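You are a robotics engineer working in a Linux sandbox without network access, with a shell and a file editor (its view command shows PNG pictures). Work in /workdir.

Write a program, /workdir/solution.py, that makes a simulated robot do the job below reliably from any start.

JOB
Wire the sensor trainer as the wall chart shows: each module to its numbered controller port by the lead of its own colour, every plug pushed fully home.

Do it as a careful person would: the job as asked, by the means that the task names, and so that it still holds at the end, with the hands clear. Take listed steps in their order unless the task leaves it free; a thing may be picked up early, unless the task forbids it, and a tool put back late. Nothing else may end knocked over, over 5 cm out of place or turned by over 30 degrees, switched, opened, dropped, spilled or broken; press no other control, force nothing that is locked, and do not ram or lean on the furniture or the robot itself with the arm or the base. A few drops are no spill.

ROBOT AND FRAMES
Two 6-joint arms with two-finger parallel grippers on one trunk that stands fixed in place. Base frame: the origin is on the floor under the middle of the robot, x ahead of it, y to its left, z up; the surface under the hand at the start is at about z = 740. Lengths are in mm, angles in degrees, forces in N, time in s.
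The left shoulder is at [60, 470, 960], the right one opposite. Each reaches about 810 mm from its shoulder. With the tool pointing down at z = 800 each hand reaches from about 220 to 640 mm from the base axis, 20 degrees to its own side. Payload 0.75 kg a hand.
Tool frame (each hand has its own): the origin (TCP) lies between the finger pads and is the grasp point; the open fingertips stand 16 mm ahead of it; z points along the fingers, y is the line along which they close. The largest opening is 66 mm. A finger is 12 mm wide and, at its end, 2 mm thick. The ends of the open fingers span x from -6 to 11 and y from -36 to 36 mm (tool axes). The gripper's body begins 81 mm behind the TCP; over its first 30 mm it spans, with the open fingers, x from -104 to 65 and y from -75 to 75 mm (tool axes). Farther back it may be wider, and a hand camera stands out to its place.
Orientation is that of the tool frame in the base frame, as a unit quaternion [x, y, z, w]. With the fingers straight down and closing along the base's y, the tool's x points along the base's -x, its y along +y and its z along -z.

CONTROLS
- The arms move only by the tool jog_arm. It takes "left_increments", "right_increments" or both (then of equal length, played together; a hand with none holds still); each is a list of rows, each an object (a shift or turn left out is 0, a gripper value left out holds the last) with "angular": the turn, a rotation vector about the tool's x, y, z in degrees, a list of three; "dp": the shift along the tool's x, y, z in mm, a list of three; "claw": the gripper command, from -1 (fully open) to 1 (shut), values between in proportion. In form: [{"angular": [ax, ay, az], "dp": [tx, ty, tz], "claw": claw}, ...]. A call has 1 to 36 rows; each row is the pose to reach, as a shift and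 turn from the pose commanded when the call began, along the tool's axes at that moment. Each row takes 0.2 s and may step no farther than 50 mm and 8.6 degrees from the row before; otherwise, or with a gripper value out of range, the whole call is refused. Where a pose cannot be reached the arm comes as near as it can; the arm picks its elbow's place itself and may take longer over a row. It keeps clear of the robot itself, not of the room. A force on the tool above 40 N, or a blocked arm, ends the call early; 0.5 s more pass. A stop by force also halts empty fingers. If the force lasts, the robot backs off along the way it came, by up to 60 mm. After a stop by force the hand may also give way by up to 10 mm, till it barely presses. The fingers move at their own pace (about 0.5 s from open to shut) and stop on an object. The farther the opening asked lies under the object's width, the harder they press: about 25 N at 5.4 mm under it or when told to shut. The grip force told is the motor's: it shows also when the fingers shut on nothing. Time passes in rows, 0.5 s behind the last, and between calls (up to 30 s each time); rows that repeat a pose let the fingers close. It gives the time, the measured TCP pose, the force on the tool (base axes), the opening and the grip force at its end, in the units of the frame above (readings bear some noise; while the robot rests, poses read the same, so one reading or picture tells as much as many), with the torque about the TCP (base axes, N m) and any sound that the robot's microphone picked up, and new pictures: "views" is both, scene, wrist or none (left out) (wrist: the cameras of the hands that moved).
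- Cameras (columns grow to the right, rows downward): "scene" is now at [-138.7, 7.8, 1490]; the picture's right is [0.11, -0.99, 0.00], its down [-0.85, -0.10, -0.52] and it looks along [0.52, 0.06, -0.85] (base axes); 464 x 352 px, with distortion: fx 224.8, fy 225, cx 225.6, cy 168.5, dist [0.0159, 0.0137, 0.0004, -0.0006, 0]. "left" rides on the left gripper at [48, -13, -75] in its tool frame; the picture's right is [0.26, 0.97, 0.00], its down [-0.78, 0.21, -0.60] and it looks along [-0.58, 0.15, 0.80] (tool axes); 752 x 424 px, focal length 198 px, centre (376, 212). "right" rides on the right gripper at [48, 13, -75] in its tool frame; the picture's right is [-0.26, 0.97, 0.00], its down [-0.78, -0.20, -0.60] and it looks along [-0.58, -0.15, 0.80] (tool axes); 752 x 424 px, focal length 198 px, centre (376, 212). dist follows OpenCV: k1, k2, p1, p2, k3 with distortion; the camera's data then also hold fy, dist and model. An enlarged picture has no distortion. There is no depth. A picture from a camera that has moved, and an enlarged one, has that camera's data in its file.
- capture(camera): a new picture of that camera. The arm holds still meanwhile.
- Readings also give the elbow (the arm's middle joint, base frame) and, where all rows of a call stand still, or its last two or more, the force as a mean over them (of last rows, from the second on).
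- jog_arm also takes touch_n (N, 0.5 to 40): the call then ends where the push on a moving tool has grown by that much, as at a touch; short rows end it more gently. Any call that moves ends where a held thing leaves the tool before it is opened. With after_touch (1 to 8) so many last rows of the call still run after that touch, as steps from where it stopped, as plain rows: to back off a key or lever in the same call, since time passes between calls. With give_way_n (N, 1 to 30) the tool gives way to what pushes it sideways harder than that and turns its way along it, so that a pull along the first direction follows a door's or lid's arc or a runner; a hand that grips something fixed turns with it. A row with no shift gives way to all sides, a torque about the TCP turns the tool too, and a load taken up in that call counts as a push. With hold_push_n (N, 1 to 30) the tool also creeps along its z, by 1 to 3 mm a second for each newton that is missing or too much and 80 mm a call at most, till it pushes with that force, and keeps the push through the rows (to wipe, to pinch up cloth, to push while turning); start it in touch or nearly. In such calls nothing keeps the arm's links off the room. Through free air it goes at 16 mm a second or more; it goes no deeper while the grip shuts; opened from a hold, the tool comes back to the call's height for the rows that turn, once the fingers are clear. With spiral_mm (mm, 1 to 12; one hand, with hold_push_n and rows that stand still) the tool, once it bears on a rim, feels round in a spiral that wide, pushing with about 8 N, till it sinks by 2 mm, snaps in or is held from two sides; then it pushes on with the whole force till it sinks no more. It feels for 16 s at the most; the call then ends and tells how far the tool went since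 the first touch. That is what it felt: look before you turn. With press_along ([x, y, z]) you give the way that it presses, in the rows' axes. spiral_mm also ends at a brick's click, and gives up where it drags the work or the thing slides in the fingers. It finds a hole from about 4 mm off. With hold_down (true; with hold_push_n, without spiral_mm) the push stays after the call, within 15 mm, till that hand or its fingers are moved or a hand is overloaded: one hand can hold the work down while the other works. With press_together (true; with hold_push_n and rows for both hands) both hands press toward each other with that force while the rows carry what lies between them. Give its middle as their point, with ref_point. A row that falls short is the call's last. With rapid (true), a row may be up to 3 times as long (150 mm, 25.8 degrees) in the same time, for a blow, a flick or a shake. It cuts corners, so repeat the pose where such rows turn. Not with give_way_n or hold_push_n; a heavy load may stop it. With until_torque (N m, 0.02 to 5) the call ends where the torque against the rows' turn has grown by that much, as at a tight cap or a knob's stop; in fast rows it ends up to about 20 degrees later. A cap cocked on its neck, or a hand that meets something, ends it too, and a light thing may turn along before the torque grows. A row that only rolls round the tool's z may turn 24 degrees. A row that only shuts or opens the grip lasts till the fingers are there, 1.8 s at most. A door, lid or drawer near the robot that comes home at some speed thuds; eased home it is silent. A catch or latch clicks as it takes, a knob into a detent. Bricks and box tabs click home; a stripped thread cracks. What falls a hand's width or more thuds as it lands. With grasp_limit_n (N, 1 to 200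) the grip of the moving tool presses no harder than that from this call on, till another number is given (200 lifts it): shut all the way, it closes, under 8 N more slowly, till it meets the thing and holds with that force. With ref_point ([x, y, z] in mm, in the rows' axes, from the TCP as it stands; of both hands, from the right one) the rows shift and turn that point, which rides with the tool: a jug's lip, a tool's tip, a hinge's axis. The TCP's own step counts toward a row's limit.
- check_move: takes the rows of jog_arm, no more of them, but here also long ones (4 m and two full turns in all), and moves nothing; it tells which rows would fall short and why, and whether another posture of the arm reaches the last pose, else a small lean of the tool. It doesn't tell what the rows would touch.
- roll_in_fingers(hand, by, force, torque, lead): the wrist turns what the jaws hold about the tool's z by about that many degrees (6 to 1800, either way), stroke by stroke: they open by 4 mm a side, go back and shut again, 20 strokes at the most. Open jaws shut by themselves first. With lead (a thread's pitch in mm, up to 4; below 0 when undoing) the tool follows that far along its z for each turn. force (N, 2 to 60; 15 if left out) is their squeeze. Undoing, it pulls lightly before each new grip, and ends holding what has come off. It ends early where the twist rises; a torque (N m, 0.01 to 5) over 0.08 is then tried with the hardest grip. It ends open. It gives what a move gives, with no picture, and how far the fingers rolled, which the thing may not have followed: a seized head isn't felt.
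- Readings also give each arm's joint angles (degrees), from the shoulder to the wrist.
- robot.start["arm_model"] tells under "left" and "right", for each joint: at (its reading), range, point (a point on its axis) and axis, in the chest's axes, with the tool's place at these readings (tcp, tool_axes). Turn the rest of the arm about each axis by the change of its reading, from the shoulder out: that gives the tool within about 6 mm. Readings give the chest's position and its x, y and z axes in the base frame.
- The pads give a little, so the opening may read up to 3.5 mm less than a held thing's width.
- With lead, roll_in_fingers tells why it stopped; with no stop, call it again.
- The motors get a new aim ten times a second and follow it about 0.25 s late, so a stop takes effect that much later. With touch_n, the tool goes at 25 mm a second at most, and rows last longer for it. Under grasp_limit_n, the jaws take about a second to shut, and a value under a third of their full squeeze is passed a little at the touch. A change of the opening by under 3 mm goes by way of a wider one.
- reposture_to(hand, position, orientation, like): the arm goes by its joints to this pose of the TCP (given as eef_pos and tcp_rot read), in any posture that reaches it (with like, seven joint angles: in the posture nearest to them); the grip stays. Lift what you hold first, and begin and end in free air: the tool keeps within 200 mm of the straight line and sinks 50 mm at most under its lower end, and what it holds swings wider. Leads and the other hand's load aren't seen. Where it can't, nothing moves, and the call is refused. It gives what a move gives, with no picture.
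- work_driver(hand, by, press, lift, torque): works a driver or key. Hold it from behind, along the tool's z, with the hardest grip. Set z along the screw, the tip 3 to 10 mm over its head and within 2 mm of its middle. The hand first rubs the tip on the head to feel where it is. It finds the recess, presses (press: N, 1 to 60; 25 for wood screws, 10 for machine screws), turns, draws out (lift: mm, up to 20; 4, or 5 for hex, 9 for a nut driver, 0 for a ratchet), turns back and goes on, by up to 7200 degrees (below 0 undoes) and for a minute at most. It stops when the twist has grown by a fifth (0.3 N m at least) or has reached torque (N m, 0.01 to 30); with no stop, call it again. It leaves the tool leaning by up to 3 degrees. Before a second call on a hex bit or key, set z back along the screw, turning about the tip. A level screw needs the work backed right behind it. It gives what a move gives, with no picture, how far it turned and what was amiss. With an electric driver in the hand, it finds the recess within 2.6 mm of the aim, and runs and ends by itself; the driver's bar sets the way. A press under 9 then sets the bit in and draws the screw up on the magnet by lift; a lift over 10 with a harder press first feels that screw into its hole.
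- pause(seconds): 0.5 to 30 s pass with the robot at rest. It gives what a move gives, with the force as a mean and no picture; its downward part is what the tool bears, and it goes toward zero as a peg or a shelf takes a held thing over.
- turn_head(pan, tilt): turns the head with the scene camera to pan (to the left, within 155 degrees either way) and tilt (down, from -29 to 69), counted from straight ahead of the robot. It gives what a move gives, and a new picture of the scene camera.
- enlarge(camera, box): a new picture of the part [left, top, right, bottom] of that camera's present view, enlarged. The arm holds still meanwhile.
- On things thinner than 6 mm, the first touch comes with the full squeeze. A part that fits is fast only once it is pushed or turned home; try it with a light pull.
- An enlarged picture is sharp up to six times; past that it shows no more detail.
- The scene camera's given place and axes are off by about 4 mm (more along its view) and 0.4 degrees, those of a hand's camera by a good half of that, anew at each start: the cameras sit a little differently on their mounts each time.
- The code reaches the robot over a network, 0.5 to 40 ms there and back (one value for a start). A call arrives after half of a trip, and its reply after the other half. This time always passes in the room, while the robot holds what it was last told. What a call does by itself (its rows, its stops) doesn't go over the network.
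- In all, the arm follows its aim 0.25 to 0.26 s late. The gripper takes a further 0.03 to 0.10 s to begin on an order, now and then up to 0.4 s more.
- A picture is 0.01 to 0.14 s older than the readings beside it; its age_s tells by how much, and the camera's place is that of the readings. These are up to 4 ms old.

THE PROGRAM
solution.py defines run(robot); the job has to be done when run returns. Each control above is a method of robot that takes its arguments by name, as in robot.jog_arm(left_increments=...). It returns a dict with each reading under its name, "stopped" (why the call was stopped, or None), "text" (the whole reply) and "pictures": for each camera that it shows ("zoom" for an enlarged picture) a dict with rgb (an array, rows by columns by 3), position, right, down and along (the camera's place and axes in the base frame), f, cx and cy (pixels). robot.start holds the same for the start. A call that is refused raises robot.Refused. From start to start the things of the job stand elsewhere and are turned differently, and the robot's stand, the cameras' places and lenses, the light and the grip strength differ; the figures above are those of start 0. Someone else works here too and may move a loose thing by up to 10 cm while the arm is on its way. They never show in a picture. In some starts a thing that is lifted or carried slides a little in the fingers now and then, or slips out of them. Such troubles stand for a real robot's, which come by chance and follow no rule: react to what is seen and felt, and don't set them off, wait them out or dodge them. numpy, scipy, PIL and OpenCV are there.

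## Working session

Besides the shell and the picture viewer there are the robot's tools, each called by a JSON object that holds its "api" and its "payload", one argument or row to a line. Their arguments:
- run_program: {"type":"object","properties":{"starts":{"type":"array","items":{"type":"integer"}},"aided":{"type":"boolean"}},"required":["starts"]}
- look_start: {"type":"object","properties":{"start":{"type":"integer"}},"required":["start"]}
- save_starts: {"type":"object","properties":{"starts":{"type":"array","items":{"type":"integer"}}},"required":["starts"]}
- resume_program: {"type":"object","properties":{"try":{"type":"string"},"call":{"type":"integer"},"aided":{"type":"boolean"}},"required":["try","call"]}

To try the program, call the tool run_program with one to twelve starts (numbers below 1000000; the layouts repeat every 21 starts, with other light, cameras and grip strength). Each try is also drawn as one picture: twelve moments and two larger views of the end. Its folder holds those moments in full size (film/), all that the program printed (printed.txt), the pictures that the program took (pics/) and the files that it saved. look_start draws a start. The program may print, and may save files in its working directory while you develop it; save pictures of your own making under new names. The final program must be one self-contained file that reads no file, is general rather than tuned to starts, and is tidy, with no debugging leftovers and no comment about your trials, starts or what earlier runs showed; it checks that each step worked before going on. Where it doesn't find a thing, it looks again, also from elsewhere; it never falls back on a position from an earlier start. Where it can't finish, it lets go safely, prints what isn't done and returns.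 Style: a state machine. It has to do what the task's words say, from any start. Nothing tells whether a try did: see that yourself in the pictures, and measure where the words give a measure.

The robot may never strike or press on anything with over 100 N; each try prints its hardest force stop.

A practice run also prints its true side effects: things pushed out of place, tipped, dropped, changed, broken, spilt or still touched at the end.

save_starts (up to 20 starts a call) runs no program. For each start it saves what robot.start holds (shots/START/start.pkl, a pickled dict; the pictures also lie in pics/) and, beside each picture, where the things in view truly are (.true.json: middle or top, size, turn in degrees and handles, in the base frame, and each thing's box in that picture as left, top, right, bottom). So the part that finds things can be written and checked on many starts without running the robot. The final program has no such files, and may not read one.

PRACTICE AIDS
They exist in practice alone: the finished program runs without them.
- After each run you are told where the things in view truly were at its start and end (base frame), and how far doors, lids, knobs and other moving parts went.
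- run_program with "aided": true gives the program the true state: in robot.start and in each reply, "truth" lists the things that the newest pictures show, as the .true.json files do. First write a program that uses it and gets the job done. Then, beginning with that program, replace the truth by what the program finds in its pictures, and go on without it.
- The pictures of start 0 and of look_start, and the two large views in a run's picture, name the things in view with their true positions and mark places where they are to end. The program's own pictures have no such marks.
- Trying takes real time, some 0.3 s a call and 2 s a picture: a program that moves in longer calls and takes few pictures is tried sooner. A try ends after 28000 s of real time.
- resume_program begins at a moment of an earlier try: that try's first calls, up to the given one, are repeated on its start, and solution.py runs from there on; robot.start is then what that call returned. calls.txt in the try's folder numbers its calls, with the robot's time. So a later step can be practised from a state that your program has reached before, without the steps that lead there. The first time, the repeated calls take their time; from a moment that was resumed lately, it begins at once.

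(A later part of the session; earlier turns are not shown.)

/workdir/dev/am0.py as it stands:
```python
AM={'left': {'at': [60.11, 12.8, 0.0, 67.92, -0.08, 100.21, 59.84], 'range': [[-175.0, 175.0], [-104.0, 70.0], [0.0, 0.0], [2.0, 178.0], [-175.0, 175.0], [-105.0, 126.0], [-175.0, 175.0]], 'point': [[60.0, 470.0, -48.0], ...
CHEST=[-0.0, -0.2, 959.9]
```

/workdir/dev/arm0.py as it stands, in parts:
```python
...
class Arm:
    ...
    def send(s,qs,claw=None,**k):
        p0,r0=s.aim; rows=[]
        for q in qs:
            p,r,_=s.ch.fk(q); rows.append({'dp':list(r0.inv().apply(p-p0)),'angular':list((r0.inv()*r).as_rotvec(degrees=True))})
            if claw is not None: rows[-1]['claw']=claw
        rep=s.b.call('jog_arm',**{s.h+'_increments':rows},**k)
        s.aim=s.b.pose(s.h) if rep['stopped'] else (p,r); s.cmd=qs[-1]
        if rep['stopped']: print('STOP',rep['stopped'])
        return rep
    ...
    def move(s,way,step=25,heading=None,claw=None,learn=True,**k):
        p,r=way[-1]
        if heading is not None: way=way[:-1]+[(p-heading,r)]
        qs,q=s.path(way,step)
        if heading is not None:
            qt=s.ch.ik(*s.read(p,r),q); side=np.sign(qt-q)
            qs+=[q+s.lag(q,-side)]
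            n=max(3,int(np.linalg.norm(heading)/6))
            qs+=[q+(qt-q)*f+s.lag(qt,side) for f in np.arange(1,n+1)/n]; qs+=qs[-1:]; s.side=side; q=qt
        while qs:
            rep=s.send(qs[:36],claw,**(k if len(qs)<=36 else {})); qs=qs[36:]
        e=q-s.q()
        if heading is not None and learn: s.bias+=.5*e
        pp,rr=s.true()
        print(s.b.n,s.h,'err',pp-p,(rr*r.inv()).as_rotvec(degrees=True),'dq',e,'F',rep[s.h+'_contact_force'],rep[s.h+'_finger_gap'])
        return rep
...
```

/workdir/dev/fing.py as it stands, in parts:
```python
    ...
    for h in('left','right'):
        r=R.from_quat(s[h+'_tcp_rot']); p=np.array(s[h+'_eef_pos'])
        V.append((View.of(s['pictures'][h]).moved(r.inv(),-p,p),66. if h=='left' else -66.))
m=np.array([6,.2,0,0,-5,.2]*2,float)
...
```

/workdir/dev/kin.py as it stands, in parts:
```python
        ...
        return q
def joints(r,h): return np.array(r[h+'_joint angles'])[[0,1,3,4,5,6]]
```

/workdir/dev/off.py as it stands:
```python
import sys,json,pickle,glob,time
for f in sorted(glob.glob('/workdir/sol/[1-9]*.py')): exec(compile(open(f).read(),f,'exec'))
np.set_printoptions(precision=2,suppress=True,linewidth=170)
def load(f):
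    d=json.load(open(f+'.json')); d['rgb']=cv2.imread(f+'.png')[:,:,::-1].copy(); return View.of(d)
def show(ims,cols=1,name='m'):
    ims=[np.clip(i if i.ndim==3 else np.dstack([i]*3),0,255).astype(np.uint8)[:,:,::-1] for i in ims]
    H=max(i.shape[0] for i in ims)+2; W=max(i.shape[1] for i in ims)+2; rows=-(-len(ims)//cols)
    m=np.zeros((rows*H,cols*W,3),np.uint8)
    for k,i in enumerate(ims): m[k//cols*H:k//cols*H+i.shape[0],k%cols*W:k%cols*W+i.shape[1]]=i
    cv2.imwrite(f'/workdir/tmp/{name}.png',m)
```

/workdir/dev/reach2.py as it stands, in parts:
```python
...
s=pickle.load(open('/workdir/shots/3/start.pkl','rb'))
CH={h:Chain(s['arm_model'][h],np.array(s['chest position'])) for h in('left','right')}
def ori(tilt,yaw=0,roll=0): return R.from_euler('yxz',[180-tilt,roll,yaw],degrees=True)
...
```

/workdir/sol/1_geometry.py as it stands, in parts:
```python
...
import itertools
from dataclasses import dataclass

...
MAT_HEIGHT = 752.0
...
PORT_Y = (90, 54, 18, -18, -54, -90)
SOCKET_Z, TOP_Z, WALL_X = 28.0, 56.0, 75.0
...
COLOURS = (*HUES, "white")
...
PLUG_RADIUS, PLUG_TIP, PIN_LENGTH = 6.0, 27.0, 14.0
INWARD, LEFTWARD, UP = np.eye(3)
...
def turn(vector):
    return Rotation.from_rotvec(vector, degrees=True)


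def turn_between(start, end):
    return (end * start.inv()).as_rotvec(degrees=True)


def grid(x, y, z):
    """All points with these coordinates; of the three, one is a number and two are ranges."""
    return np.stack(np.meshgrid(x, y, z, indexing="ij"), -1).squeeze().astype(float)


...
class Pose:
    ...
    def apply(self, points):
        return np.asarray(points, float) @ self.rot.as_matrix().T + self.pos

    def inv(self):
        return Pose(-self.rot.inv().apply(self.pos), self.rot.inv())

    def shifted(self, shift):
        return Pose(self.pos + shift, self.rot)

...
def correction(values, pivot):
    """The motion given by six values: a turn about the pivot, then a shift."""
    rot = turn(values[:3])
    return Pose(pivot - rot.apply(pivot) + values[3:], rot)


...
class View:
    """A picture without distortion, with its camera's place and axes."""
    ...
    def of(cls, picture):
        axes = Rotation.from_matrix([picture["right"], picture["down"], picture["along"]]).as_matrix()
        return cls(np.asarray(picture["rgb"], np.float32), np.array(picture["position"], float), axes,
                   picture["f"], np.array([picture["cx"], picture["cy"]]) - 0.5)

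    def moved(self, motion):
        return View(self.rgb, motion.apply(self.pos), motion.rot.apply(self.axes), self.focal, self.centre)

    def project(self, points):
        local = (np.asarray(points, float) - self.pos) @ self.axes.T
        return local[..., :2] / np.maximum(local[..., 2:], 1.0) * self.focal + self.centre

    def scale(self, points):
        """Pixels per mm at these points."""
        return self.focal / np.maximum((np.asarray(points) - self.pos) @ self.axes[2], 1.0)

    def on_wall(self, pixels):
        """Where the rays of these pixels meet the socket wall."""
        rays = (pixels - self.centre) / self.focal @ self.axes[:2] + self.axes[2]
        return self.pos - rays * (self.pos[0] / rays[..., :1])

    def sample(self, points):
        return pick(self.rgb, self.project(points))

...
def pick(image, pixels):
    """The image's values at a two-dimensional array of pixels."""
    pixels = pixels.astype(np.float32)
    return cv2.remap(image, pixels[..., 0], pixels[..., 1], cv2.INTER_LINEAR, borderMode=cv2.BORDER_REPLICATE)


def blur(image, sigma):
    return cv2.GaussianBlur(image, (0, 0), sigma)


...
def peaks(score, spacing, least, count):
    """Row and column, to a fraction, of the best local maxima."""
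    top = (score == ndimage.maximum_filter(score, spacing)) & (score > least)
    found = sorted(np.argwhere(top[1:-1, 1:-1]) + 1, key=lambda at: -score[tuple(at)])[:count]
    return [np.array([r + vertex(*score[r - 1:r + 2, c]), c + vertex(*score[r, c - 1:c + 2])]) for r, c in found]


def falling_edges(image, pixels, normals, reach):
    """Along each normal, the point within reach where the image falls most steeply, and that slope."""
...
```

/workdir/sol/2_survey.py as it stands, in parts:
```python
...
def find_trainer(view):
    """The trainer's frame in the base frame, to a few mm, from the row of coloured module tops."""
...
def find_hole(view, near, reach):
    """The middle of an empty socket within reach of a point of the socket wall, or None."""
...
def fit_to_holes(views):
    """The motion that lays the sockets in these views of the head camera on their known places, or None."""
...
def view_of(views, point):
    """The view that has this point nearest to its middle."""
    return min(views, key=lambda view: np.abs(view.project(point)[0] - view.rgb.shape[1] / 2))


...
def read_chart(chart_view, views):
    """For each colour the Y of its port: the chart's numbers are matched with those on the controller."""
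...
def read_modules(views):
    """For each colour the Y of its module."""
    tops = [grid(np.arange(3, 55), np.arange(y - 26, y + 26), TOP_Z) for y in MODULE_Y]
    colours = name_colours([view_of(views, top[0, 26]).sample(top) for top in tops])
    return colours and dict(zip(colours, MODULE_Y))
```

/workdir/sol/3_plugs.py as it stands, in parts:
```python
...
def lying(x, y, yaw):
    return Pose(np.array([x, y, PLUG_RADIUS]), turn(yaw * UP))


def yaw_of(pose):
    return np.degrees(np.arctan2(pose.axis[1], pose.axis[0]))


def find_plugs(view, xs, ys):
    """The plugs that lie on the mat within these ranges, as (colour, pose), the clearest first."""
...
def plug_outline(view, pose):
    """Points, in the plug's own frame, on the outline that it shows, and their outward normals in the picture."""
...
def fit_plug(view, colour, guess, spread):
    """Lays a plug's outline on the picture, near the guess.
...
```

```bash
cd /workdir; cat > sol/4_wall.py <<'EOF'
# ---------------------------------------------------------------- finding a camera's place

class Wall:
    """The lettering and the sockets of the socket wall, kept as landmarks."""
    PER_MM = 2

    def __init__(self, views):
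        fields = [(y + side, 45.5, 10, 8) for y in MODULE_Y for side in (-17, 0, 17)]
        fields += [(y, SOCKET_Z, 7, 7) for y in MODULE_Y]
        fields += [(y, z, 10, 8) for y in PORT_Y for z in (SOCKET_Z, 45)]
        self.marks = []
        for y, z, width, height in fields:
            middle = np.array([0, y, z], float)
            self.marks.append((middle, width, height, self.patch(view_of(views, middle), middle, width, height)))

    def patch(self, view, middle, width, height):
        ys, zs = (np.arange(-half, half + 0.01, 1 / self.PER_MM) for half in (width, height))
        return blur(view.sample(middle + grid(0, ys, zs)), 0.6 * self.PER_MM)

    def sightings(self, view, reach, count):
        """The marks that look as if they were within reach of their places, and their pixels."""
        marks, pixels = [], []
        for middle, width, height, pattern in self.marks:
            if not 0.6 < view.scale(middle) < 5 or abs(middle[1] - view.pos[1]) > 2 * np.hypot(*view.pos[::2]):
                continue
            around = self.patch(view, middle, width + reach, height + reach)
            score = cv2.matchTemplate(around, pattern, cv2.TM_CCOEFF_NORMED)
            for at in peaks(score, 4 * self.PER_MM, 0.62 if count > 1 else 0.75, count):
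                pixel = view.project(middle + np.r_[0, at / self.PER_MM - reach])
                if (pixel > 8).all() and (pixel < np.array(view.rgb.shape[1::-1]) - 8).all():
                    marks.append(middle)
                    pixels.append(pixel)
        return np.reshape(marks, (-1, 3)), np.reshape(pixels, (-1, 2))

    def locate(self, view, pivot, spread):
        """The correction (see there) that the view's place needs, or None if too few marks agree."""
        def misses(values, marks, pixels):
            return (view.moved(correction(values, pivot)).on_wall(pixels) - marks)[:, 1:]

        def solve(values, marks, pixels, noise):
            return least_squares(lambda trial: np.r_[misses(trial, marks, pixels).ravel() / noise, trial / spread],
                                 values, loss="soft_l1").x

        values = np.zeros(6)
        marks, pixels = self.sightings(view, int(3 * spread[4] + 4), 3)
        errors = misses(values, marks, pixels)
        slopes = np.stack([misses(0.01 * step, marks, pixels) - errors for step in np.diag(spread)], -1) / 0.01
        agreed = largest_agreement(marks, errors, slopes)
        marks, pixels = marks[agreed], pixels[agreed]
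        for noise, reach in ((1.0, 5), (0.4, 3), (0.25, 0)):
            if len(marks) < 3:
                return None
            values = solve(values, marks, pixels, noise)
            if reach:
                marks, pixels = self.sightings(view.moved(correction(values, pivot)), reach, 1)
        off = np.linalg.norm(misses(values, marks, pixels), axis=1)
        print('   locate', len(agreed), len(off), (off < 1).sum(), 'med %.2f' % np.median(off), values)  # DBG
        return values if (off < 1).sum() >= 4 else None


def largest_agreement(marks, errors, slopes):
    """Of sightings with these errors, which change by these slopes, the most that one correction explains."""
    best = (0, [])
    for pair in itertools.combinations(range(len(marks)), 2):
        chosen = list(pair)
        if abs(marks[pair[0], 1] - marks[pair[1], 1]) < 15:
            continue
        for tolerance in (4, 2.5):
            system = slopes[chosen].reshape(-1, 6)
            values = -np.linalg.solve(system.T @ system + np.eye(6), system.T @ errors[chosen].ravel())
            left = np.linalg.norm(errors + slopes @ values, axis=1)
            chosen = np.flatnonzero(left < tolerance)
        merit = (8 - left[chosen] ** 2).sum() - values @ values
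        if merit > best[0]:
            best = (merit, chosen)
    return best[1]


# The outline of the left hand's open fingers as its camera sees them, in the tool frame.
FINGER_EDGES = np.array([
    [(9.2, 35.9, 14), (13.2, 44.9, -6)], [(6, 32.9, 16), (-1, 33.1, 16)], [(-1.5, 33, 13), (-6.7, 33, -12)],
    [(9, -35.9, 14), (12.9, -44.9, -6)], [(6, -31.9, 16), (-1, -32.1, 16)], [(-4, -33, 13), (-6.1, -33, -12)]])


def fit_mount(view, mirror):
    """How far a hand's camera truly sits from its given place, from its open fingers; and how sure that is."""
    ends = FINGER_EDGES * (1, mirror, 1)
    points = np.concatenate([np.linspace(*edge, 12) for edge in ends])
    along = np.repeat(view.project(ends[:, 1]) - view.project(ends[:, 0]), 12, 0)
    normals = along[:, ::-1] * (1, -1) / np.linalg.norm(along, axis=1)[:, None]
    inside = view.project(np.outer(np.sign(points[:, 1]), (0, 36, 0)) + (4, 0, 2))
    normals *= np.sign(((view.project(points) - inside) * normals).sum(1))[:, None]
    bright = np.log(blur(view.rgb.max(2), 0.8) + 10)
    shifts = grid(np.arange(-9, 9.1, 0.75), np.arange(-9, 9.1, 0.75), np.arange(-14, 15, 2)).reshape(-1, 3) @ view.axes
    pixels = view.project(points - shifts[:, None])
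    contrast = np.minimum(pick(bright, pixels + 2 * normals) - pick(bright, pixels - 2 * normals), 0.5)
    shift = shifts[contrast.sum(1).argmax()]
    for reach in (4, 2):
        edges, slope = falling_edges(-blur(view.rgb.max(2), 0.6), view.project(points - shift), normals, reach)
        fit = least_squares(lambda trial: ((view.project(points - trial) - edges) * normals).sum(1) * (slope > 3),
                            shift, loss="cauchy", f_scale=0.3)
        shift = fit.x
    return shift, np.mean((slope > 3) & (np.abs(fit.fun) < 0.7))


EOF
cat > sol/5_arm.py <<'EOF'
# ---------------------------------------------------------------- the arms

JOINTS = [0, 1, 3, 4, 5, 6]
ELBOW, WRIST = 2, 4
STIFFNESS = np.array([1.1, 3.0, 4.2, 0.6, 1.5, 0.25])  # N m per degree
WIDEST = 66.0


def tool_rotation(tilt, roll=0.0):
    """Fingers down, their tips swung ahead by the tilt, and all rolled about the way ahead."""
    return turn(roll * INWARD) * turn((180 - tilt) * LEFTWARD)


class Chain:
    """An arm's joints: the tool's pose in the base frame for given angles, and the reverse."""

    def __init__(self, model, chest):
        self.rest = np.array(model["at"])[JOINTS]
        self.limits = np.array(model["range"])[JOINTS]
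        self.points = chest.apply(np.array(model["point"])[JOINTS])
        axes = chest.rot.apply(np.array(model["axis"])[JOINTS])
        self.axes = axes / np.linalg.norm(axes, axis=1)[:, None]
        self.tool = chest * Pose(np.array(model["tcp"]), Rotation.from_matrix(np.transpose(model["tool_axes"])))

    def forward(self, angles):
        """The tool's pose, and its shift and turn per degree of each joint."""
        rot, shift, axes, points = np.eye(3), np.zeros(3), [], []
        for axis, point, angle in zip(self.axes, self.points, np.radians(angles - self.rest)):
            axes.append(rot @ axis)
            points.append(rot @ point + shift)
            joint = cv2.Rodrigues(axis * angle)[0]
            shift, rot = shift + rot @ (point - joint @ point), rot @ joint
        tool = Pose(shift, Rotation.from_matrix(rot)) * self.tool
        return tool, np.c_[np.radians(np.cross(axes, tool.pos - points)), axes].T

    def solve(self, pose, angles):
        for _ in range(40):
            tool, rates = self.forward(angles)
            error = np.r_[pose.pos - tool.pos, turn_between(tool.rot, pose.rot)]
            if np.abs(error).max() < 1e-3:
                break
            step = np.linalg.solve(rates.T @ rates + 1e-4 * np.eye(6), rates.T @ error)
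            angles = np.clip(angles + step * min(1, 15 / np.abs(step).max()), *self.limits.T)
        return angles


class Arm:
    """One arm with its camera. It takes and gives true poses in the trainer's frame.

    The readings are off by what the camera last measured, and the soft joints stop short of their
    commands by their sag and half their friction; both are allowed for here.
    """

    def __init__(self, robot, side):
        start = robot.start
        self.robot, self.side, self.mirror = robot, side, 1 if side == "left" else -1
        chest = Pose(np.array(start["chest position"]), Rotation.from_matrix(np.transpose(start["chest axes"])))
        self.chain = Chain(start["arm_model"][side], chest)
        self.note(start)
        self.camera = View.of(start["pictures"][side]).moved(self.reading.inv())
        self.mount = np.zeros(3)
        self.trainer = Pose(np.zeros(3), Rotation.identity())
        self.fix_turn, self.fix_shift, self.located = Rotation.identity(), np.zeros(3), False
        self.sag, self.ways = np.zeros(6), np.zeros(6)
        self.command, self.parked, self.heard = self.reading, False, ""

    def note(self, reply):
        self.reading = Pose(np.array(reply[self.side + "_eef_pos"]), Rotation.from_quat(reply[self.side + "_tcp_rot"]))
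        self.angles = self.chain.solve(self.reading, np.array(reply[self.side + "_joint angles"])[JOINTS])
        self.gap = reply[self.side + "_finger_gap"]
        self.force = np.array(reply[self.side + '_contact_force'])  # DBG

    @property
    def pose(self):
        read = self.trainer.inv() * self.reading
        return Pose(read.pos + self.fix_shift, self.fix_turn * read.rot)

    def angles_for(self, pose, near):
        return self.chain.solve(self.trainer * Pose(pose.pos - self.fix_shift, self.fix_turn.inv() * pose.rot), near)

    def strain(self, pose):
        """How awkward a pose is: out of reach, or with the elbow or the wrist nearly straight."""
        angles = self.angles_for(pose, self.chain.rest)
        miss = np.linalg.norm((self.trainer.inv() * self.chain.forward(angles)[0]).pos + self.fix_shift - pose.pos)
        return 100 * miss + (max(0, 45 - angles[ELBOW]) / 8) ** 2 + (max(0, 20 - angles[WRIST]) / 4) ** 2

    def lag(self, angles, ways):
        """By how much the commands must lead joints that arrive at these angles, turning these ways."""
        reach = np.linalg.norm((self.chain.forward(angles)[0].pos - self.chain.points[1])[:2])
        friction = np.array([0.25, 0.0031 * reach, 0.9, 0.25, 0.3, 0.15])
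        return np.array([0, 0.55 - 0.0034 * reach, -0.4, 0, 0, 0]) + self.sag + ways * friction / 2

    def send(self, poses, gap=None):
        """Plays commanded poses of the base frame. False if the robot stopped them."""
        self.parked = False
        for first in range(0, len(poses), 36):
            rows = []
            for pose in poses[first:first + 36]:
                step = self.command.inv() * pose
                rows.append({"dp": step.pos.tolist(), "angular": step.rot.as_rotvec(degrees=True).tolist()})
                if gap is not None:
                    rows[-1]["claw"] = 1 - 2 * gap / WIDEST
            reply = self.robot.jog_arm(**{self.side + "_increments": rows})
            self.note(reply)
            self.heard += str(reply.get("heard") or "")
            self.command = self.reading if reply["stopped"] else pose
            if reply.get('heard') or reply['stopped']: print('   heard', reply.get('heard'), 'stopped', reply['stopped'])  # DBG
            if reply["stopped"]:
                return False
        return True

    def drive(self, commands, gap=None):
        """Plays commanded joint angles, with rows put in between where a step would be too long."""
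        poses = []
        for angles in commands:
            poses += line(poses[-1] if poses else self.command, self.chain.forward(angles)[0], 48, 8)
        return self.send(poses, gap)

    def route(self, stops, step):
        """The commands for straight lines through these poses, and the angles at their end."""
        commands, angles = [], self.angles
        for start, end in zip((self.pose, *stops), stops):
            for pose in line(start, end, step, 6):
                before, angles = angles, self.angles_for(pose, angles)
                self.ways = np.where(np.abs(angles - before) > 0.08, np.sign(angles - before), self.ways)
                commands.append(angles + self.lag(angles, self.ways))
        return commands, angles

    def move(self, *stops, step=35, gap=None):
        ok = self.drive(self.route(stops, step)[0], gap)
        self.report('move', stops[-1])  # DBG
        return ok

    def settle(self, *stops, heading, gap=None, free=True):
        """Moves to the last pose exactly: over the heading's length, each joint turns one way only."""
        commands, before = self.route((*stops[:-1], stops[-1].shifted(-heading)), 35)
        goal = self.angles_for(stops[-1], before)
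        self.ways = np.sign(goal - before)
        commands.append(before + self.lag(before, -self.ways))
        count = max(3, int(np.linalg.norm(heading) / 7))
        commands += list(np.linspace(before, goal, count + 1)[[*range(1, count + 1), count]] + self.lag(goal, self.ways))
        arrived = self.drive(commands, gap)
        if arrived and free:
            self.sag = np.clip(self.sag + 0.5 * (goal - self.angles), -0.8, 0.8)
        self.report('settle', stops[-1], goal - self.angles)  # DBG
        return arrived

    def press(self, pose, force, point):
        """Commands as far beyond a pose as makes a point of the tool push with this force there."""
        angles = self.angles_for(pose, self.angles)
        tool, rates = self.chain.forward(angles)
        force = (self.trainer.rot * self.fix_turn.inv()).apply(force)
        torques = rates.T @ np.r_[np.degrees(force), np.cross(tool.rot.apply(point), force)] / 1000
        command = self.chain.forward(angles + self.lag(angles, self.ways) + torques / STIFFNESS)[0]
        poses = line(self.command, command, 5, 2)
        ok = self.send(poses + poses[-1:])
        self.report('press', pose)  # DBG
        return ok

    def relax(self):
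        """Commands the pose that the arm has, so that it pushes no more."""
        return self.drive([self.angles + self.lag(self.angles, np.zeros(6))] * 2)

    def grip(self, gap):
        return self.send([self.command] * 3, gap)

    def park(self):
        """Up and out to the side, where the arm hides nothing from the head camera."""
        if not self.parked:
            home = Pose(np.array([300.0, 470 * self.mirror, 1060]), tool_rotation(0))
            self.note(self.robot.reposture_to(hand=self.side, position=home.pos.tolist(),
                                              orientation=home.rot.as_quat().tolist()))
            self.command, self.parked = home, True

    def look(self, points=None):
        """The hand camera's picture; with points, the part around them enlarged."""
        if points is None:
            picture = self.robot.capture(camera=self.side)["pictures"][self.side]
        else:
            box = self.camera.moved(self.pose * Pose(self.mount, Rotation.identity())).box(points)
            picture = self.robot.enlarge(camera=self.side, box=box)["pictures"]["zoom"]
        view = View.of(picture)
        rot = Rotation.from_matrix(view.axes.T @ self.camera.axes)
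        self.reading = Pose(view.pos - rot.apply(self.camera.pos), rot)
        return view.moved(self.pose * Pose(self.mount, Rotation.identity()) * self.reading.inv())

    def locate(self, wall):
        """Measures the hand's true pose against the socket wall."""
        view = self.look()
        for doubt in (1.5, 3.5) if self.located else (3.5,):
            values = wall.locate(view, self.pose.pos, doubt * np.array([1, 1, 1, 2.8, 2.8, 2.8]))
            if values is not None:
                self.fix_turn, self.fix_shift = turn(values[:3]) * self.fix_turn, self.fix_shift + values[3:]
                self.located = True
                print('   fix', self.side, self.fix_turn.as_rotvec(degrees=True), self.fix_shift)  # DBG
                return True
        return False

    def report(self, what, goal, *more):  # DBG
        print('  ', self.robot.n, what, self.side, self.pose.pos, 'err', self.pose.pos - goal.pos, turn_between(goal.rot, self.pose.rot), 'F', self.force, 'gap', self.gap, *more)  # DBG


def line(start, end, step, turn_step):
    """Poses along a straight line, without the first, no farther apart than the steps."""
    shift, spin = end.pos - start.pos, turn_between(start.rot, end.rot)
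    count = int(max(1, np.ceil(np.linalg.norm(shift) / step), np.ceil(np.linalg.norm(spin) / turn_step)))
    return [Pose(start.pos + share * shift, turn(share * spin) * start.rot) for share in np.arange(1, count + 1) / count]


EOF
cat > dev/t5.py <<'EOF'
exec(open('/workdir/dev/off.py').read())
class Rb: pass
for n in range(20):
    r=Rb(); r.start=pickle.load(open(f'/workdir/shots/{n}/start.pkl','rb')); t=time.time()
    print(n,[ (lambda a:fit_mount(a.camera,a.mirror))(Arm(r,h)) for h in('left','right')],round(time.time()-t,2))
EOF
python3 dev/t5.py; cat runs/011_start0/pics/006_left.json
```

```text
0 [(array([ 2.81, -0.86, -4.76]), np.float64(0.875)), (array([ 0.08, -0.91,  4.48]), np.float64(0.9583333333333334))] 0.19
1 [(array([-3.08,  2.11, -0.36]), np.float64(0.8611111111111112)), (array([-1.04, -0.41,  3.54]), np.float64(0.8194444444444444))] 0.15
2 [(array([ 0.06, -0.05,  3.01]), np.float64(0.8472222222222222)), (array([-1.65, -0.75,  4.36]), np.float64(0.8055555555555556))] 0.15
3 [(array([ 2.18,  2.24, -1.38]), np.float64(0.7916666666666666)), (array([ 0.44, -1.11, -0.72]), np.float64(0.8472222222222222))] 0.15
4 [(array([1.28, 3.6 , 0.75]), np.float64(0.8472222222222222)), (array([-0.97,  1.11, -0.08]), np.float64(0.7916666666666666))] 0.15
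5 [(array([ 0.67, -0.08, -4.05]), np.float64(0.8194444444444444)), (array([1.03, 0.04, 1.41]), np.float64(0.6944444444444444))] 0.15
6 [(array([ 0.39, -0.3 , -1.08]), np.float64(0.8611111111111112)), (array([-2.65,  1.34,  2.53]), np.float64(0.8888888888888888))] 0.15
7 [(array([-1.32, -1.02,  2.73]), np.float64(0.8333333333333334)), (array([-3.9 , -0.24,  2.81]), np.float64(0.9027777777777778))] 0.15
8 [(array([ 1.64, -0.17, -1.42]), np.float64(0.8611111111111112)), (array([ 0.06, -1.15, -0.92]), np.float64(0.9166666666666666))] 0.15
9 [(array([ 1.39,  3.89, -0.14]), np.float64(0.7361111111111112)), (array([-1.9 ,  0.07,  5.59]), np.float64(0.8611111111111112))] 0.16
10 [(array([ 2.02, -1.27, -2.89]), np.float64(0.5277777777777778)), (array([-3.61, -0.71,  7.06]), np.float64(0.8333333333333334))] 0.15
11 [(array([ 1.04,  0.96, -0.35]), np.float64(0.8055555555555556)), (array([ 1.63, -0.69,  2.95]), np.float64(0.8472222222222222))] 0.14
12 [(array([-1.29,  4.83,  2.63]), np.float64(0.7638888888888888)), (array([-3.47, -1.77,  5.67]), np.float64(0.7916666666666666))] 0.14
13 [(array([2.91, 4.06, 0.49]), np.float64(0.8611111111111112)), (array([-0.86,  0.7 ,  3.36]), np.float64(0.9027777777777778))] 0.15
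14 [(array([-2.64,  1.06,  2.9 ]), np.float64(0.6527777777777778)), (array([ 2.66, -1.19, -4.81]), np.float64(0.9305555555555556))] 0.14
15 [(array([2.48, 1.31, 2.14]), np.float64(0.8472222222222222)), (array([-0.74, -2.72,  2.82]), np.float64(0.9722222222222222))] 0.13
16 [(array([ 2.18, -0.14,  0.02]), np.float64(0.75)), (array([-0.5 ,  1.71, -1.21]), np.float64(0.9027777777777778))] 0.14
17 [(array([ 3.89, -1.44, -2.55]), np.float64(0.7916666666666666)), (array([-3.59,  0.6 ,  3.39]), np.float64(0.9166666666666666))] 0.14
18 [(array([ 3.3 ,  1.29, -0.71]), np.float64(0.75)), (array([-1.3 ,  0.84,  3.01]), np.float64(0.875))] 0.15
19 [(array([ 2.74,  1.52, -3.55]), np.float64(0.7222222222222222)), (array([ 0.23, -0.14, -1.59]), np.float64(0.8194444444444444))] 0.15
{"position": [385.7, 58.8, 873.0], "right": [-0.2414, 0.9676, -0.0746], "down": [0.467, 0.1832, 0.8651], "along": [0.8507, 0.174, -0.496], "f": 197.6, "cx": 376.0, "cy": 212.0, "age_s": 0.039}
```

```bash
cd /workdir; wc -l sol/*.py; ls runs | tail -5; grep -n "heard" -r runs/011_start0/printed.txt | head -3; python3 - <<'EOF'
import pickle
L=pickle.load(open('runs/011_start0/log.pkl','rb'))
d=[x for x in L if x.get('heard')][0]
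print({k:v for k,v in d.items() if k not in('text','pics')})
EOF
```

```text
  184 sol/1_geometry.py
  103 sol/2_survey.py
  105 sol/3_plugs.py
  105 sol/4_wall.py
  209 sol/5_arm.py
  706 total
011_start0
012_start12
012_start3
012_start5
012_start8
{'stopped': None, 'clock': 41.5, 'left_eef_pos': [528.4, 156.5, 791.8], 'left_tcp_rot': [0.02, 0.966, 0.033, 0.254], 'left_contact_force': [-16.6, 2.3, -3.2], 'left_mean force': [-20.2, 4.26, -1.09], 'left_ft_torque': [0.04, 0.43, 0.11], 'left_finger_gap': 10.8, 'left_finger_force': 25.1, 'left_joint angles': [41.2, 42.9, 0.0, 82.6, -35.4, 39.1, 63.7], 'left_elbow': [245.7, 306.9, 1138.9], 'right_eef_pos': [426.9, -64.7, 869.5], 'right_tcp_rot': [-0.526, 0.765, 0.175, 0.328], 'right_contact_force': [-0.7, 0.2, 1.0], 'right_mean force': [-0.62, -0.77, 0.64], 'right_ft_torque': [-0.03, 0.02, 0.02], 'right_finger_gap': 66.0, 'right_finger_force': 0.0, 'right_joint angles': [43.0, 25.6, 0.0, 103.9, 57.6, 15.8, -77.6], 'right_elbow': [194.1, -344.9, 1205.0], "left joints allow a turn about the tool's z of": [240.0, -110.0], 'chest position': [-0.1, -0.2, 959.9], 'chest axes': [[1.0, 0.0, 0.0001], [0.0, 1.0, 0.0], [-0.0001, 0.0, 1.0]], 'head pan, tilt': [6.5, 58.7], 'heard': 'snap', 'call': 'jog_arm', 'n': 38}
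```

```bash
cd /workdir; cat > sol/6_machine.py <<'EOF'
# ---------------------------------------------------------------- the job

# Of the tool: the fingers' corners that come nearest to the mat and to the socket wall, and its bulk.
HEEL, TOE = np.array([8.8, 0, 16]), np.array([-5.0, 0, 16])
BULK = np.r_[grid((-104, 65), (-75, 75), -81).reshape(-1, 3), grid((-5, 9), (-13, 13), 16).reshape(-1, 3)]
AROUND_PLUG = grid((-34, 44), (-13, 13), (-8, 8))

OPEN_GAP, LOOSE_GAP = 22.0, 18.0
STANDOFF, CARRY_Z = 13.0, 60.0
PUSHES = (8, 13, 18)
TRIES = 6


def grasp_of(tilt):
    """The tool's pose in the frame of a lying plug that it takes."""
    rot = tool_rotation(tilt)
    return Pose(np.array([-6.5, 0, -PLUG_RADIUS]) - rot.apply(HEEL), rot)


def fits(tool):
    """Whether the hand keeps off the room's wall and off the modules."""
    x, _, z = tool.apply(BULK).T
    return x.max() < WALL_X - 11 and ((x < -1.5) | (z > TOP_Z + 30)).all()


@dataclass
class Socket:
    colour: str
    name: str
    y: float
    wired: bool = False
    tries: int = 0

    @property
    def hole(self):
        return np.array([0, self.y, SOCKET_Z])


def entering(hole, depth, roll=0.0):
    """The pose of a plug whose tip is this deep in a hole."""
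    return Pose(hole + (depth - PLUG_TIP) * INWARD, turn(roll * INWARD))


@dataclass
class Task:
    """One plug on its way to one socket."""
    socket: Socket
    plug: Pose
    arm: Arm
    tilt: float
    roll: float
    direct: bool = True
    held: Pose = None
    hole: np.ndarray = None
    misses: int = 0

    def tool_for(self, plug):
        """The tool's pose that brings the held plug to this place and direction, with the task's roll."""
        rot = tool_rotation(self.tilt, self.roll)
        rot = Rotation.align_vectors([plug.axis], [rot.apply(self.held.axis)])[0] * rot
        return Pose(plug.pos - rot.apply(self.held.pos), rot)

    @property
    def tip(self):
        return (self.arm.pose * self.held).apply(PLUG_TIP * INWARD)


class State(Enum):
    STUDY, CHOOSE, APPROACH, GRASP, CARRY, AIM, ENTER, PUSH, LAY_DOWN, RELEASE, REPORT, DONE = range(12)


class Job:
    """The state machine: each state is the method of its name, which returns the next state."""

    def __init__(self, robot):
        self.robot = robot
        self.arms = [Arm(robot, side) for side in ("left", "right")]
        self.head = self.trainer = self.wall = self.task = None
        self.sockets, self.plugs = [], []

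    def run(self):
        state = State.STUDY
        while state is not State.DONE:
            print(self.robot.n, state.name, self.robot.clock, *((self.task.socket.colour, self.task.socket.name) if self.task else ()))  # DBG
            state = getattr(self, state.name.lower())()

    # ---- looking with the head

    def enlarge(self, frame, points):
        """An enlarged view of these points of a frame, placed in that frame."""
        picture = self.robot.enlarge(camera="scene", box=self.head.box(frame.apply(points)))["pictures"]["zoom"]
        return View.of(picture).moved(frame.inv())

    def search(self):
        """Turns the head till the trainer is in view; gives its rough frame each time that it is."""
        base = Pose(np.zeros(3), Rotation.identity())
        for pan, tilt in ((5, 45), (-15, 48), (25, 48), (5, 38)):
            self.head = View.of(self.robot.turn_head(pan=pan, tilt=tilt)["pictures"]["scene"])
            frame = find_trainer(self.enlarge(base, grid((380, 700), (-560, 700), MAT_HEIGHT)))
            if frame is not None:
                yield frame

    def set_trainer(self, frame):
        self.trainer = frame
        for arm in self.arms:
            arm.trainer = frame

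    def view_mat(self):
        """Both halves of the mat, as views placed by the socket wall; None if that isn't where it was."""
        views = []
        for ys in ((-25, 385), (-385, 25)):
            view = self.enlarge(self.trainer, grid((-270, 30), ys, 0))
            values = self.wall.locate(view, np.array([0, np.mean(ys), 0]), np.array([0.2, 0.2, 2, 6, 6, 0.5]))
            if values is None:
                return None
            views.append(view.moved(correction(values, np.array([0, np.mean(ys), 0]))))
        return views

    def survey(self):
        for arm in self.arms:
            arm.park()
        views = self.view_mat()
        if views is None:
            for frame in self.search():
                self.set_trainer(frame)
                views = self.view_mat()
                if views is not None:
                    break
        return views

    # ---- states

    def study(self):
        """Finds the trainer, reads the chart and the modules, and measures the hand cameras' mounts."""
        for arm in self.arms:
            arm.park()
            arm.mount = max((fit_mount(view, arm.mirror) for view in (arm.camera, arm.look().moved(arm.pose.inv()))),
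                            key=lambda fit: fit[1])[0]
            print('mount', arm.mount)  # DBG
        for frame in self.search():
            views = [self.enlarge(frame, grid((-20, 70), (y - 135, y + 135), 40)) for y in (245, 0, -245)]
            motion = fit_to_holes(views)
            if motion is None:
                continue
            self.set_trainer(frame * motion.inv())
            views = [view.moved(motion) for view in views]
            ports = read_chart(self.enlarge(self.trainer, grid(WALL_X, (-300, 300), (60, 390))), views)
            modules = read_modules(views)
            if ports and modules:
                self.wall = Wall(views)
                pickle.dump((views, self.trainer), open('wall.pkl', 'wb'))  # DBG
                for colour in COLOURS:
                    self.sockets += [Socket(colour, "its module", modules[colour]),
                                     Socket(colour, f"port {PORT_Y.index(ports[colour]) + 1}", ports[colour])]
                return State.CHOOSE
        return State.REPORT

    def choose(self):
        """Looks over the mat and the sockets, and picks the plug to go next."""
        self.task = None
        views = self.survey()
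        if views is None:
            return State.REPORT
        SCORES.clear()  # DBG
        self.plugs = find_plugs(views[0], (-290, -18), (0, 380)) + find_plugs(views[1], (-290, -18), (-380, 0))
        print('  plugs', [(c, *np.round(p.pos[:2]).astype(int).tolist(), int(yaw_of(p)), s) for (c, p), s in zip(self.plugs, SCORES)])  # DBG
        print('  seats', [(s.y, *seat_of(views[s.y < 0], s)) for s in self.sockets if s.wired])  # DBG
        pairs = []
        for colour in COLOURS:
            sockets = [s for s in self.sockets if s.colour == colour and not s.wired and s.tries < TRIES]
            plugs = [pose for name, pose in self.plugs if name == colour][:len(sockets)]
            apart = np.reshape([(s.y - plug.pos[1]) ** 2 for s in sockets for plug in plugs], (len(sockets), len(plugs)))
            pairs += [(sockets[s], plugs[p]) for s, p in zip(*linear_sum_assignment(apart))]
        for socket, plug in sorted(pairs, key=lambda pair: self.hindrance(*pair)):
            self.task = self.plan(socket, plug)
            if self.task is not None:
                socket.tries += 1
                print('  task', socket, plug.pos, self.task.arm.side, self.task.tilt, self.task.roll, self.task.direct)  # DBG
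                return State.APPROACH
        return State.REPORT

    def hindrance(self, socket, plug):
        """How much this plug's lead, once it hangs from this socket, is in the way of the waiting plugs."""
        others = np.array([pose.pos[1] for _, pose in self.plugs if pose is not plug])
        lead = socket.y + 0.1 * (plug.pos[1] - socket.y)
        crossed = (others - socket.y) * (others - plug.pos[1]) < 0
        return np.exp(-((others - lead) / 22) ** 2).sum() + 0.1 * crossed.sum() + 0.5 * socket.tries

    def plan(self, socket, plug):
        """The easiest way to take this plug to this socket; failing that, to lay it where there is one."""
        ways = []
        for arm, tilt in itertools.product(self.arms, (4, 11, 18, 22, 27)):
            grasp = grasp_of(tilt)
            taking = arm.strain(plug * grasp) + ((tilt - 21) / 5) ** 2
            if taking > 40 or not fits(plug * grasp):
                continue
            ways.append((taking + 40, Task(socket, plug, arm, tilt, 0, direct=False)))
            for roll in (0, -10, -20, -30):
                seated = entering(socket.hole, PIN_LENGTH, roll * arm.mirror) * grasp
                if fits(seated):
                    strain = taking + arm.strain(seated) + (roll / 10) ** 2
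                    ways.append((strain, Task(socket, plug, arm, tilt, roll * arm.mirror)))
        return min(ways, key=lambda way: way[0])[1] if ways else None

    def approach(self):
        """Hovers over the plug, and measures the hand's place and the plug's."""
        task, arm = self.task, self.task.arm
        above = (task.plug * grasp_of(task.tilt)).shifted(task.plug.rot.apply((-14, 0, 46)))
        if not arm.settle(above.shifted(60 * UP), above, heading=-10 * UP, gap=OPEN_GAP):
            return State.RELEASE
        if not arm.locate(self.wall):
            if not (arm.move(above.shifted(70 * UP)) and arm.locate(self.wall)):
                return State.RELEASE
        if np.linalg.norm(arm.pose.pos - above.pos) > 6:
            arm.settle(above, heading=-10 * UP)
            arm.locate(self.wall)
        return State.GRASP if self.see_plug((0.1, 1, 5, 4, 4, 2)) else State.RELEASE

    def see_plug(self, spread):
        """Measures the lying plug anew. False if it isn't where it was."""
        task = self.task
        view = task.arm.look(task.plug.apply(AROUND_PLUG))
        plug, share = fit_plug(view, task.socket.colour, task.plug, np.array(spread))
        print('   plug %.2f' % share, plug.pos, plug.axis, 'moved', plug.pos - task.plug.pos); draw(self.robot.n, view, plug)  # DBG
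        task.plug = Pose(plug.pos, turn(yaw_of(plug) * UP))
        return share > 0.4

    def grasp(self):
        """Takes the plug's body between the fingertips and lifts it."""
        task, arm = self.task, self.task.arm
        grasp = task.plug * grasp_of(task.tilt)
        if not arm.settle(grasp, heading=task.plug.rot.apply((8, 0, -27)), free=False):
            return State.RELEASE
        if not self.see_plug((0.1, 1, 3, 3, 3, 2)):
            return State.RELEASE
        off = task.plug.inv().apply(arm.pose.apply(HEEL)) - grasp_of(task.tilt).apply(HEEL)
        print('   heel off', off)  # DBG
        if abs(off[0]) > 3 or abs(off[1]) > 4 or off[2] > 3:
            return State.RELEASE
        arm.grip(0)
        task.held = arm.pose.inv() * task.plug
        task.held.pos[1] = 0
        if not (arm.move(arm.pose.shifted(28 * UP), step=15) and self.see_hold()):
            return State.LAY_DOWN
        return State.CARRY if task.direct else State.LAY_DOWN

    def see_hold(self):
        """Measures how the plug lies in the fingers, and keeps that view. False if it isn't there."""
        task, arm = self.task, self.task.arm
        if not 8.5 < arm.gap < 13:
            return False
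        self.view = arm.look((arm.pose * task.held).apply(AROUND_PLUG))
        plug, share = fit_plug(self.view.moved(arm.pose.inv()), task.socket.colour, task.held,
                               np.array([1, 8, 1, 3, 1, 3]))
        print('   held %.2f' % share, plug.pos, 'tilt %.1f' % np.degrees(np.arctan2(plug.axis[2], -plug.axis[0])), 'yaw %.1f' % np.degrees(plug.axis[1]), 'tip', plug.apply((27, 0, 0)), 'toe', plug.inv().apply(TOE)); draw(self.robot.n, self.view, arm.pose * plug)  # DBG
        if share > 0.35:
            task.held = plug
        return share > 0.35

    def carry(self):
        """Brings the plug over the other leads to the front of its socket."""
        task, arm = self.task, self.task.arm
        task.hole = task.socket.hole
        seated = task.tool_for(entering(task.hole, PIN_LENGTH))
        if not fits(seated) or arm.strain(seated) > 40:
            return State.LAY_DOWN
        front = task.tool_for(entering(task.hole, -STANDOFF - 2))
        rise = (CARRY_Z - SOCKET_Z) * UP
        lifted = arm.pose.shifted((CARRY_Z - task.tip[2]) * UP)
        arrived = arm.settle(lifted, front.shifted(rise - 14 * INWARD), front, heading=10 * INWARD)
        return State.AIM if arrived else State.LAY_DOWN

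    def aim(self):
        """Measures the pin against the hole in one picture, and brings it to the hole's mouth."""
        task, arm = self.task, self.task.arm
        arm.locate(self.wall)
        for _ in range(3):
            front = task.tool_for(entering(task.hole, -STANDOFF))
            if np.abs(arm.pose.pos - front.pos).max() > 3:
                arm.settle(front, heading=10 * INWARD)
            if not self.see_hold() or not fits(task.tool_for(entering(task.hole, PIN_LENGTH))):
                return State.LAY_DOWN
            hole = find_hole(self.view, task.socket.hole, 3)
            print('   hole', None if hole is None else hole - task.socket.hole, 'tip', task.tip - task.socket.hole)  # DBG
            if hole is not None:
                task.hole = hole
                break
        for _ in range(4):
            arm.settle(task.tool_for(entering(task.hole, -3)), heading=10 * INWARD)
            print('   tip', task.tip - task.hole)  # DBG
            if np.linalg.norm((task.tip - task.hole)[1:]) < 0.8:
                break
        self.see_hold()  # DBG
        return State.ENTER

    def enter(self):
        """Slides the pin in; if it meets the wall instead, backs off to aim anew."""
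        task, arm = self.task, self.task.arm
        arm.heard = ""
        arm.move(task.tool_for(entering(task.hole, 9)), step=3)
        print('   tip', task.tip - task.hole)  # DBG
        if task.tip[0] > 3.5:
            return State.PUSH
        self.see_hold()  # DBG
        task.misses += 1
        arm.move(arm.pose.shifted(-(STANDOFF + 2) * INWARD), step=8)
        return State.AIM if task.misses < 4 else State.LAY_DOWN

    def push(self):
        """Pushes harder and harder till the plug snaps home."""
        task, arm = self.task, self.task.arm
        seated = arm.pose.shifted((PIN_LENGTH - task.tip[0]) * INWARD)
        for force in PUSHES:
            pressed = arm.press(seated, force * INWARD, task.held.apply(PLUG_TIP * INWARD))
            print('   push', force, 'tip', task.tip - task.hole)  # DBG
            if "snap" in arm.heard or not pressed:
                break
        task.socket.wired = "snap" in arm.heard
        arm.relax()
        self.see_hold()  # DBG
        if task.socket.wired:
            return State.RELEASE
        task.misses += 1
        arm.move(arm.pose.shifted(-(task.tip[0] + STANDOFF + 4) * INWARD), step=6)
        return State.AIM if task.misses < 4 else State.LAY_DOWN

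    def lay_down(self):
        """Lays the plug on a free spot of the mat before its socket, pointing at the wall."""
        task, arm = self.task, self.task.arm
        if arm.gap < 2:
            return State.RELEASE
        others = np.array([pose.pos[1] for _, pose in self.plugs if np.linalg.norm(pose.pos - task.plug.pos) > 15])

        def tool_at(y):
            return lying(-85, y, 0) * grasp_of(task.tilt)

        spot = tool_at(min(np.arange(-340, 341, 10), key=lambda y: abs(y - task.socket.y) / 40 + arm.strain(tool_at(y))
                           + 5 * np.exp(-((others - y) / 22) ** 2).sum()))
        height = CARRY_Z + 12
        arm.move(arm.pose.shifted((height - arm.pose.pos[2]) * UP), spot.shifted((height - spot.pos[2]) * UP))
        arm.settle(spot.shifted(2 * UP), heading=-25 * UP, free=False)
        return State.RELEASE

    def release(self):
        """Opens the fingers a little and draws them up and away."""
        arm = self.task.arm
        if arm.gap < LOOSE_GAP - 2:
            arm.grip(LOOSE_GAP)
        clear = arm.pose.shifted(arm.pose.rot.apply((0, 0, -35)))
        arm.move(clear, clear.shifted((-40, 0, 70)), step=25)
        return State.CHOOSE

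    def report(self):
        """With the hands clear, tells what isn't done."""
        for arm in self.arms:
            arm.park()
        if not self.sockets:
            print("Not done: the trainer or its chart could not be made out, so nothing is wired.")
        for socket in self.sockets:
            if not socket.wired:
                print(f"Not done: the {socket.colour} lead is not home in {socket.name}.")
        return State.DONE


def seat_of(view, socket):
    plug, share = fit_plug(view, socket.colour, entering(socket.hole, PIN_LENGTH - 1), np.array([.1, .3, .3, 4, .3, .2]))
    return round(float(plug.pos[0] + PLUG_TIP), 1), round(float(share), 2)


def run(robot):
    robot = Tap(robot)  # DBG
    Job(robot).run()
EOF
sed -i 's/^from dataclasses import dataclass/from dataclasses import dataclass\nfrom enum import Enum/' sol/1_geometry.py
cat > sol/debug.py <<'EOF'


import pickle
np.set_printoptions(precision=2, suppress=True, linewidth=200)
class Tap:
    def __init__(s, robot):
        s.robot, s.n, s.start, s.Refused, s.clock = robot, 0, robot.start, robot.Refused, 0
    def __getattr__(s, name):
        def call(**k):
            s.n += 1
            r = getattr(s.robot, name)(**k); s.clock = r.get('clock', s.clock)
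            return r
        return call
def draw(n, view, plug):
    im = np.ascontiguousarray((255 * (view.rgb[:, :, ::-1] / 255) ** .75).astype(np.uint8))
    P = np.r_[plug_outline(view, plug)[0], [(27, 0, 0)]]
    for u in view.project(plug.apply(P)):
        cv2.circle(im, tuple(int(round(k * 16)) for k in u), 18, (255, 0, 255), -1, cv2.LINE_AA, 4)
    cv2.imwrite('d%03d.jpg' % n, im)
    pickle.dump((view.rgb.astype(np.uint8), view.pos, view.axes, view.focal, view.centre, plug.pos, plug.rot.as_quat()), open('v%03d.pkl' % n, 'wb'))
EOF
cat > build.sh <<'EOF'
#!/bin/bash
cd /workdir
if [ "$1" = final ]; then cat sol/[1-9]*.py | grep -v '# DBG$' > solution.py
else cat sol/[1-9]*.py sol/debug.py > solution.py; fi
python3 -c "import ast;ast.parse(open('/workdir/solution.py').read())"; wc -l solution.py
EOF
chmod +x build.sh; sed -i "s/pickle.dump((views, self.trainer), open/pickle.dump(([(v.rgb, v.pos, v.axes, v.focal, v.centre) for v in views], self.trainer.pos, self.trainer.rot.as_quat()), open/" sol/6_machine.py; ./build.sh
python3 - <<'EOF'
exec(open('/workdir/dev/off.py').read())
print(tool_rotation(22,-20).apply([0,0,1]), tool_rotation(22).as_quat(), grasp_of(22).pos, grasp_of(22).apply(TOE))
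for t in (11,18,22,27):
    for r in (0,-30):
        p=entering(np.array([0,0,28.]),14,r)*grasp_of(t); print(t,r,fits(p),p.apply(BULK)[:,0].max())
EOF
```

```text
1099 solution.py
[ 0.37 -0.32 -0.87] [0.   0.98 0.   0.19] [-4.33  0.   12.13] [ 6.3   0.   -0.83]
11 0 False 72.71907374137164
11 -30 False 72.71907374137164
18 0 True 57.804526583723415
18 -30 True 57.804526583723415
22 0 True 48.749499233790125
22 -30 True 48.749499233790125
27 0 True 36.968457453711835
27 -30 True 36.968457453711835
```

{"api": "run_program", "payload": {
  "starts": [0]
}}

```text
start 0: the program ran to its end; ended at 962 s after 856 calls; force stops 0; side effects: none; picture: runs/013_start0/film.png
truly, at the start (base frame, mm): red patch lead middle [352.0, 161.0, 754.0]; red plug middle [473.0, 189.0, 758.0], turned -89.0 degrees; red plug middle [474.0, 137.0, 758.0], turned -89.0 degrees; yellow patch lead middle [350.0, 279.0, 754.0]; yellow plug middle [471.0, 307.0, 758.0], turned -89.0 degrees; yellow plug middle [472.0, 255.0, 758.0], turned -89.0 degrees; blue patch lead middle [355.0, 43.0, 754.0]; blue plug middle [475.0, 71.0, 758.0], turned -89.0 degrees; blue plug middle [476.0, 19.0, 758.0], turned -89.0 degrees; green patch lead middle [356.0, -75.0, 754.0]; green plug middle [477.0, -47.0, 758.0], turned -89.0 degrees; green plug middle [478.0, -99.0, 758.0], turned -89.0 degrees; white patch lead middle [360.0, -311.0, 754.0]; white plug middle [481.0, -283.0, 758.0], turned -89.0 degrees; white plug middle [482.0, -335.0, 758.0], turned -89.0 degrees; orange patch lead middle [358.0, -193.0, 754.0]
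truly, at the end (base frame, mm): red patch lead middle [433.0, 173.0, 765.0]; red plug middle [534.0, 41.0, 780.0], turned -90.0 degrees; yellow patch lead middle [498.0, 84.0, 779.0]; yellow plug middle [531.0, 232.0, 780.0], turned -88.0 degrees; yellow plug middle [535.0, 5.0, 780.0], turned -89.0 degrees; blue patch lead middle [422.0, 67.0, 765.0]; blue plug middle [532.0, 157.0, 780.0], turned -89.0 degrees; blue plug middle [536.0, -30.0, 780.0], turned -90.0 degrees; green patch lead middle [436.0, -55.0, 765.0]; green plug middle [534.0, 77.0, 780.0], turned -88.0 degrees; green plug middle [538.0, -183.0, 780.0], turned -89.0 degrees; white patch lead middle [399.0, -155.0, 760.0]; white plug middle [537.0, -103.0, 780.0], turned -89.0 degrees; white plug middle [482.0, -267.0, 758.0], turned -114.0 degrees; orange patch lead middle [410.0, -166.0, 760.0]; orange plug middle [536.0, -67.0, 780.0], turned -89.0 degrees
40.27] err [-2.31 -0.9  -0.93] [-0.14  0.47  0.02] F [-11.3  -3.2   4.3] gap 10.8 [-0.    0.08 -0.24 -0.27 -0.31  0.29]
   tip [-5.42 -0.92 -1.17]
   840 settle right [ -34.64 -318.63   40.88] err [-2.39  0.8  -0.33] [-0.05 -0.01  0.03] F [-11.   -2.5   3. ] gap 10.8 [-0.24  0.21 -0.51  0.56  0.19 -0.74]
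   tip [-5.39  0.81 -0.33]
   841 settle right [ -34.44 -318.73   40.18] err [-2.19  0.7  -1.03] [ 0.1   0.24 -0.06] F [-12.8  -2.4   2.8] gap 10.8 [-0.14  0.06 -0.3  -0.14  0.03 -0.13]
   tip [-5.25  0.7  -1.15]
   842 settle right [ -34.04 -318.63   40.08] err [-1.79  0.8  -1.13] [-0.49  0.6   0.07] F [-14.2  -2.9   4.2] gap 10.8 [-0.33 -0.16  0.21  0.26 -0.87 -0.27]
   tip [-4.93  0.72 -1.43]
   held 0.64 [ 3.16 -0.57 12.99] tilt 23.1 yaw -0.2 tip [-21.67  -0.66  23.59] toe [8.68 0.62 0.41]
843 ENTER 948.2 orange its module
   844 move right [ -28.01 -316.2    33.28] err [-7.81  3.23 -7.91] [-0.34  1.32  0.71] F [-16.8  -2.6  -0.1] gap 10.8
   tip [ 0.88  3.52 -8.58]
   held 0.65 [ 4.68 -0.58 12.05] tilt 8.1 yaw -0.3 tip [-22.04  -0.72  15.87] toe [10.14  0.41 -2.58]
   846 move right [ -38.14 -318.88   34.47] err [ 4.35 -2.78  1.41] [-0.16 -0.75  0.16] F [ 7.1  2.6 -4.6] gap 10.8
846 AIM 950.8 orange its module
   848 settle right [ -31.87 -321.26   42.57] err [ 5.2  -1.85  1.98] [-0.06 -0.88 -0.22] F [-6.1 -2.3  0.9] gap 10.8 [ 0.31 -0.05  0.45  0.4   0.45 -0.16]
   held 0.64 [ 4.69 -0.59 12.1 ] tilt 8.3 yaw -0.3 tip [-22.03  -0.73  16.  ] toe [10.15  0.41 -2.51]
849 LAY_DOWN 953.1 orange its module
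   850 move right [ -86.14 -301.93   71.39] err [ 3.2  -1.93 -0.61] [ 0.19 -0.13 -0.18] F [ 6.6  2.2 -3.7] gap 10.8
   851 settle right [ -86.83 -301.66   21.89] err [ 2.5  -1.66  1.76] [-0.11 -0.37  0.11] F [-1.   1.1  6.3] gap 10.8 [0.31 0.14 0.12 0.38 0.08 0.11]
851 RELEASE 956.4 orange its module
   853 move right [-140.06 -302.94  121.19] err [ 1.49 -1.59 -0.45] [ 0.01 -0.24 -0.12] F [ 6.2  2.5 -2.7] gap 17.7
853 CHOOSE 959.7 orange its module
   locate 13 12 12 med 0.07 [-0.01 -0.   -0.09 -0.82  0.06  0.22]
   locate 16 15 15 med 0.05 [ 0.02  0.01 -0.04 -0.96 -0.1  -0.02]
  plugs [('white', -68, -254, -24, 1.19), ('orange', -79, -310, -44, 1.19)]
  seats [(320, 13.0, 0.0), (54, 13.0, 0.0), (-54, 13.0, 0.0), (245, 13.0, 0.0), (18, 13.0, 0.0), (-170, 13.0, 0.0), (90, 13.0, 0.0), (170, 13.0, 0.0), (-18, 13.0, 0.0), (-90, 13.0, 0.0)]
856 REPORT 961.5
Not done: the orange lead is not home in its module.
Not done: the white lead is not home in its module.
```

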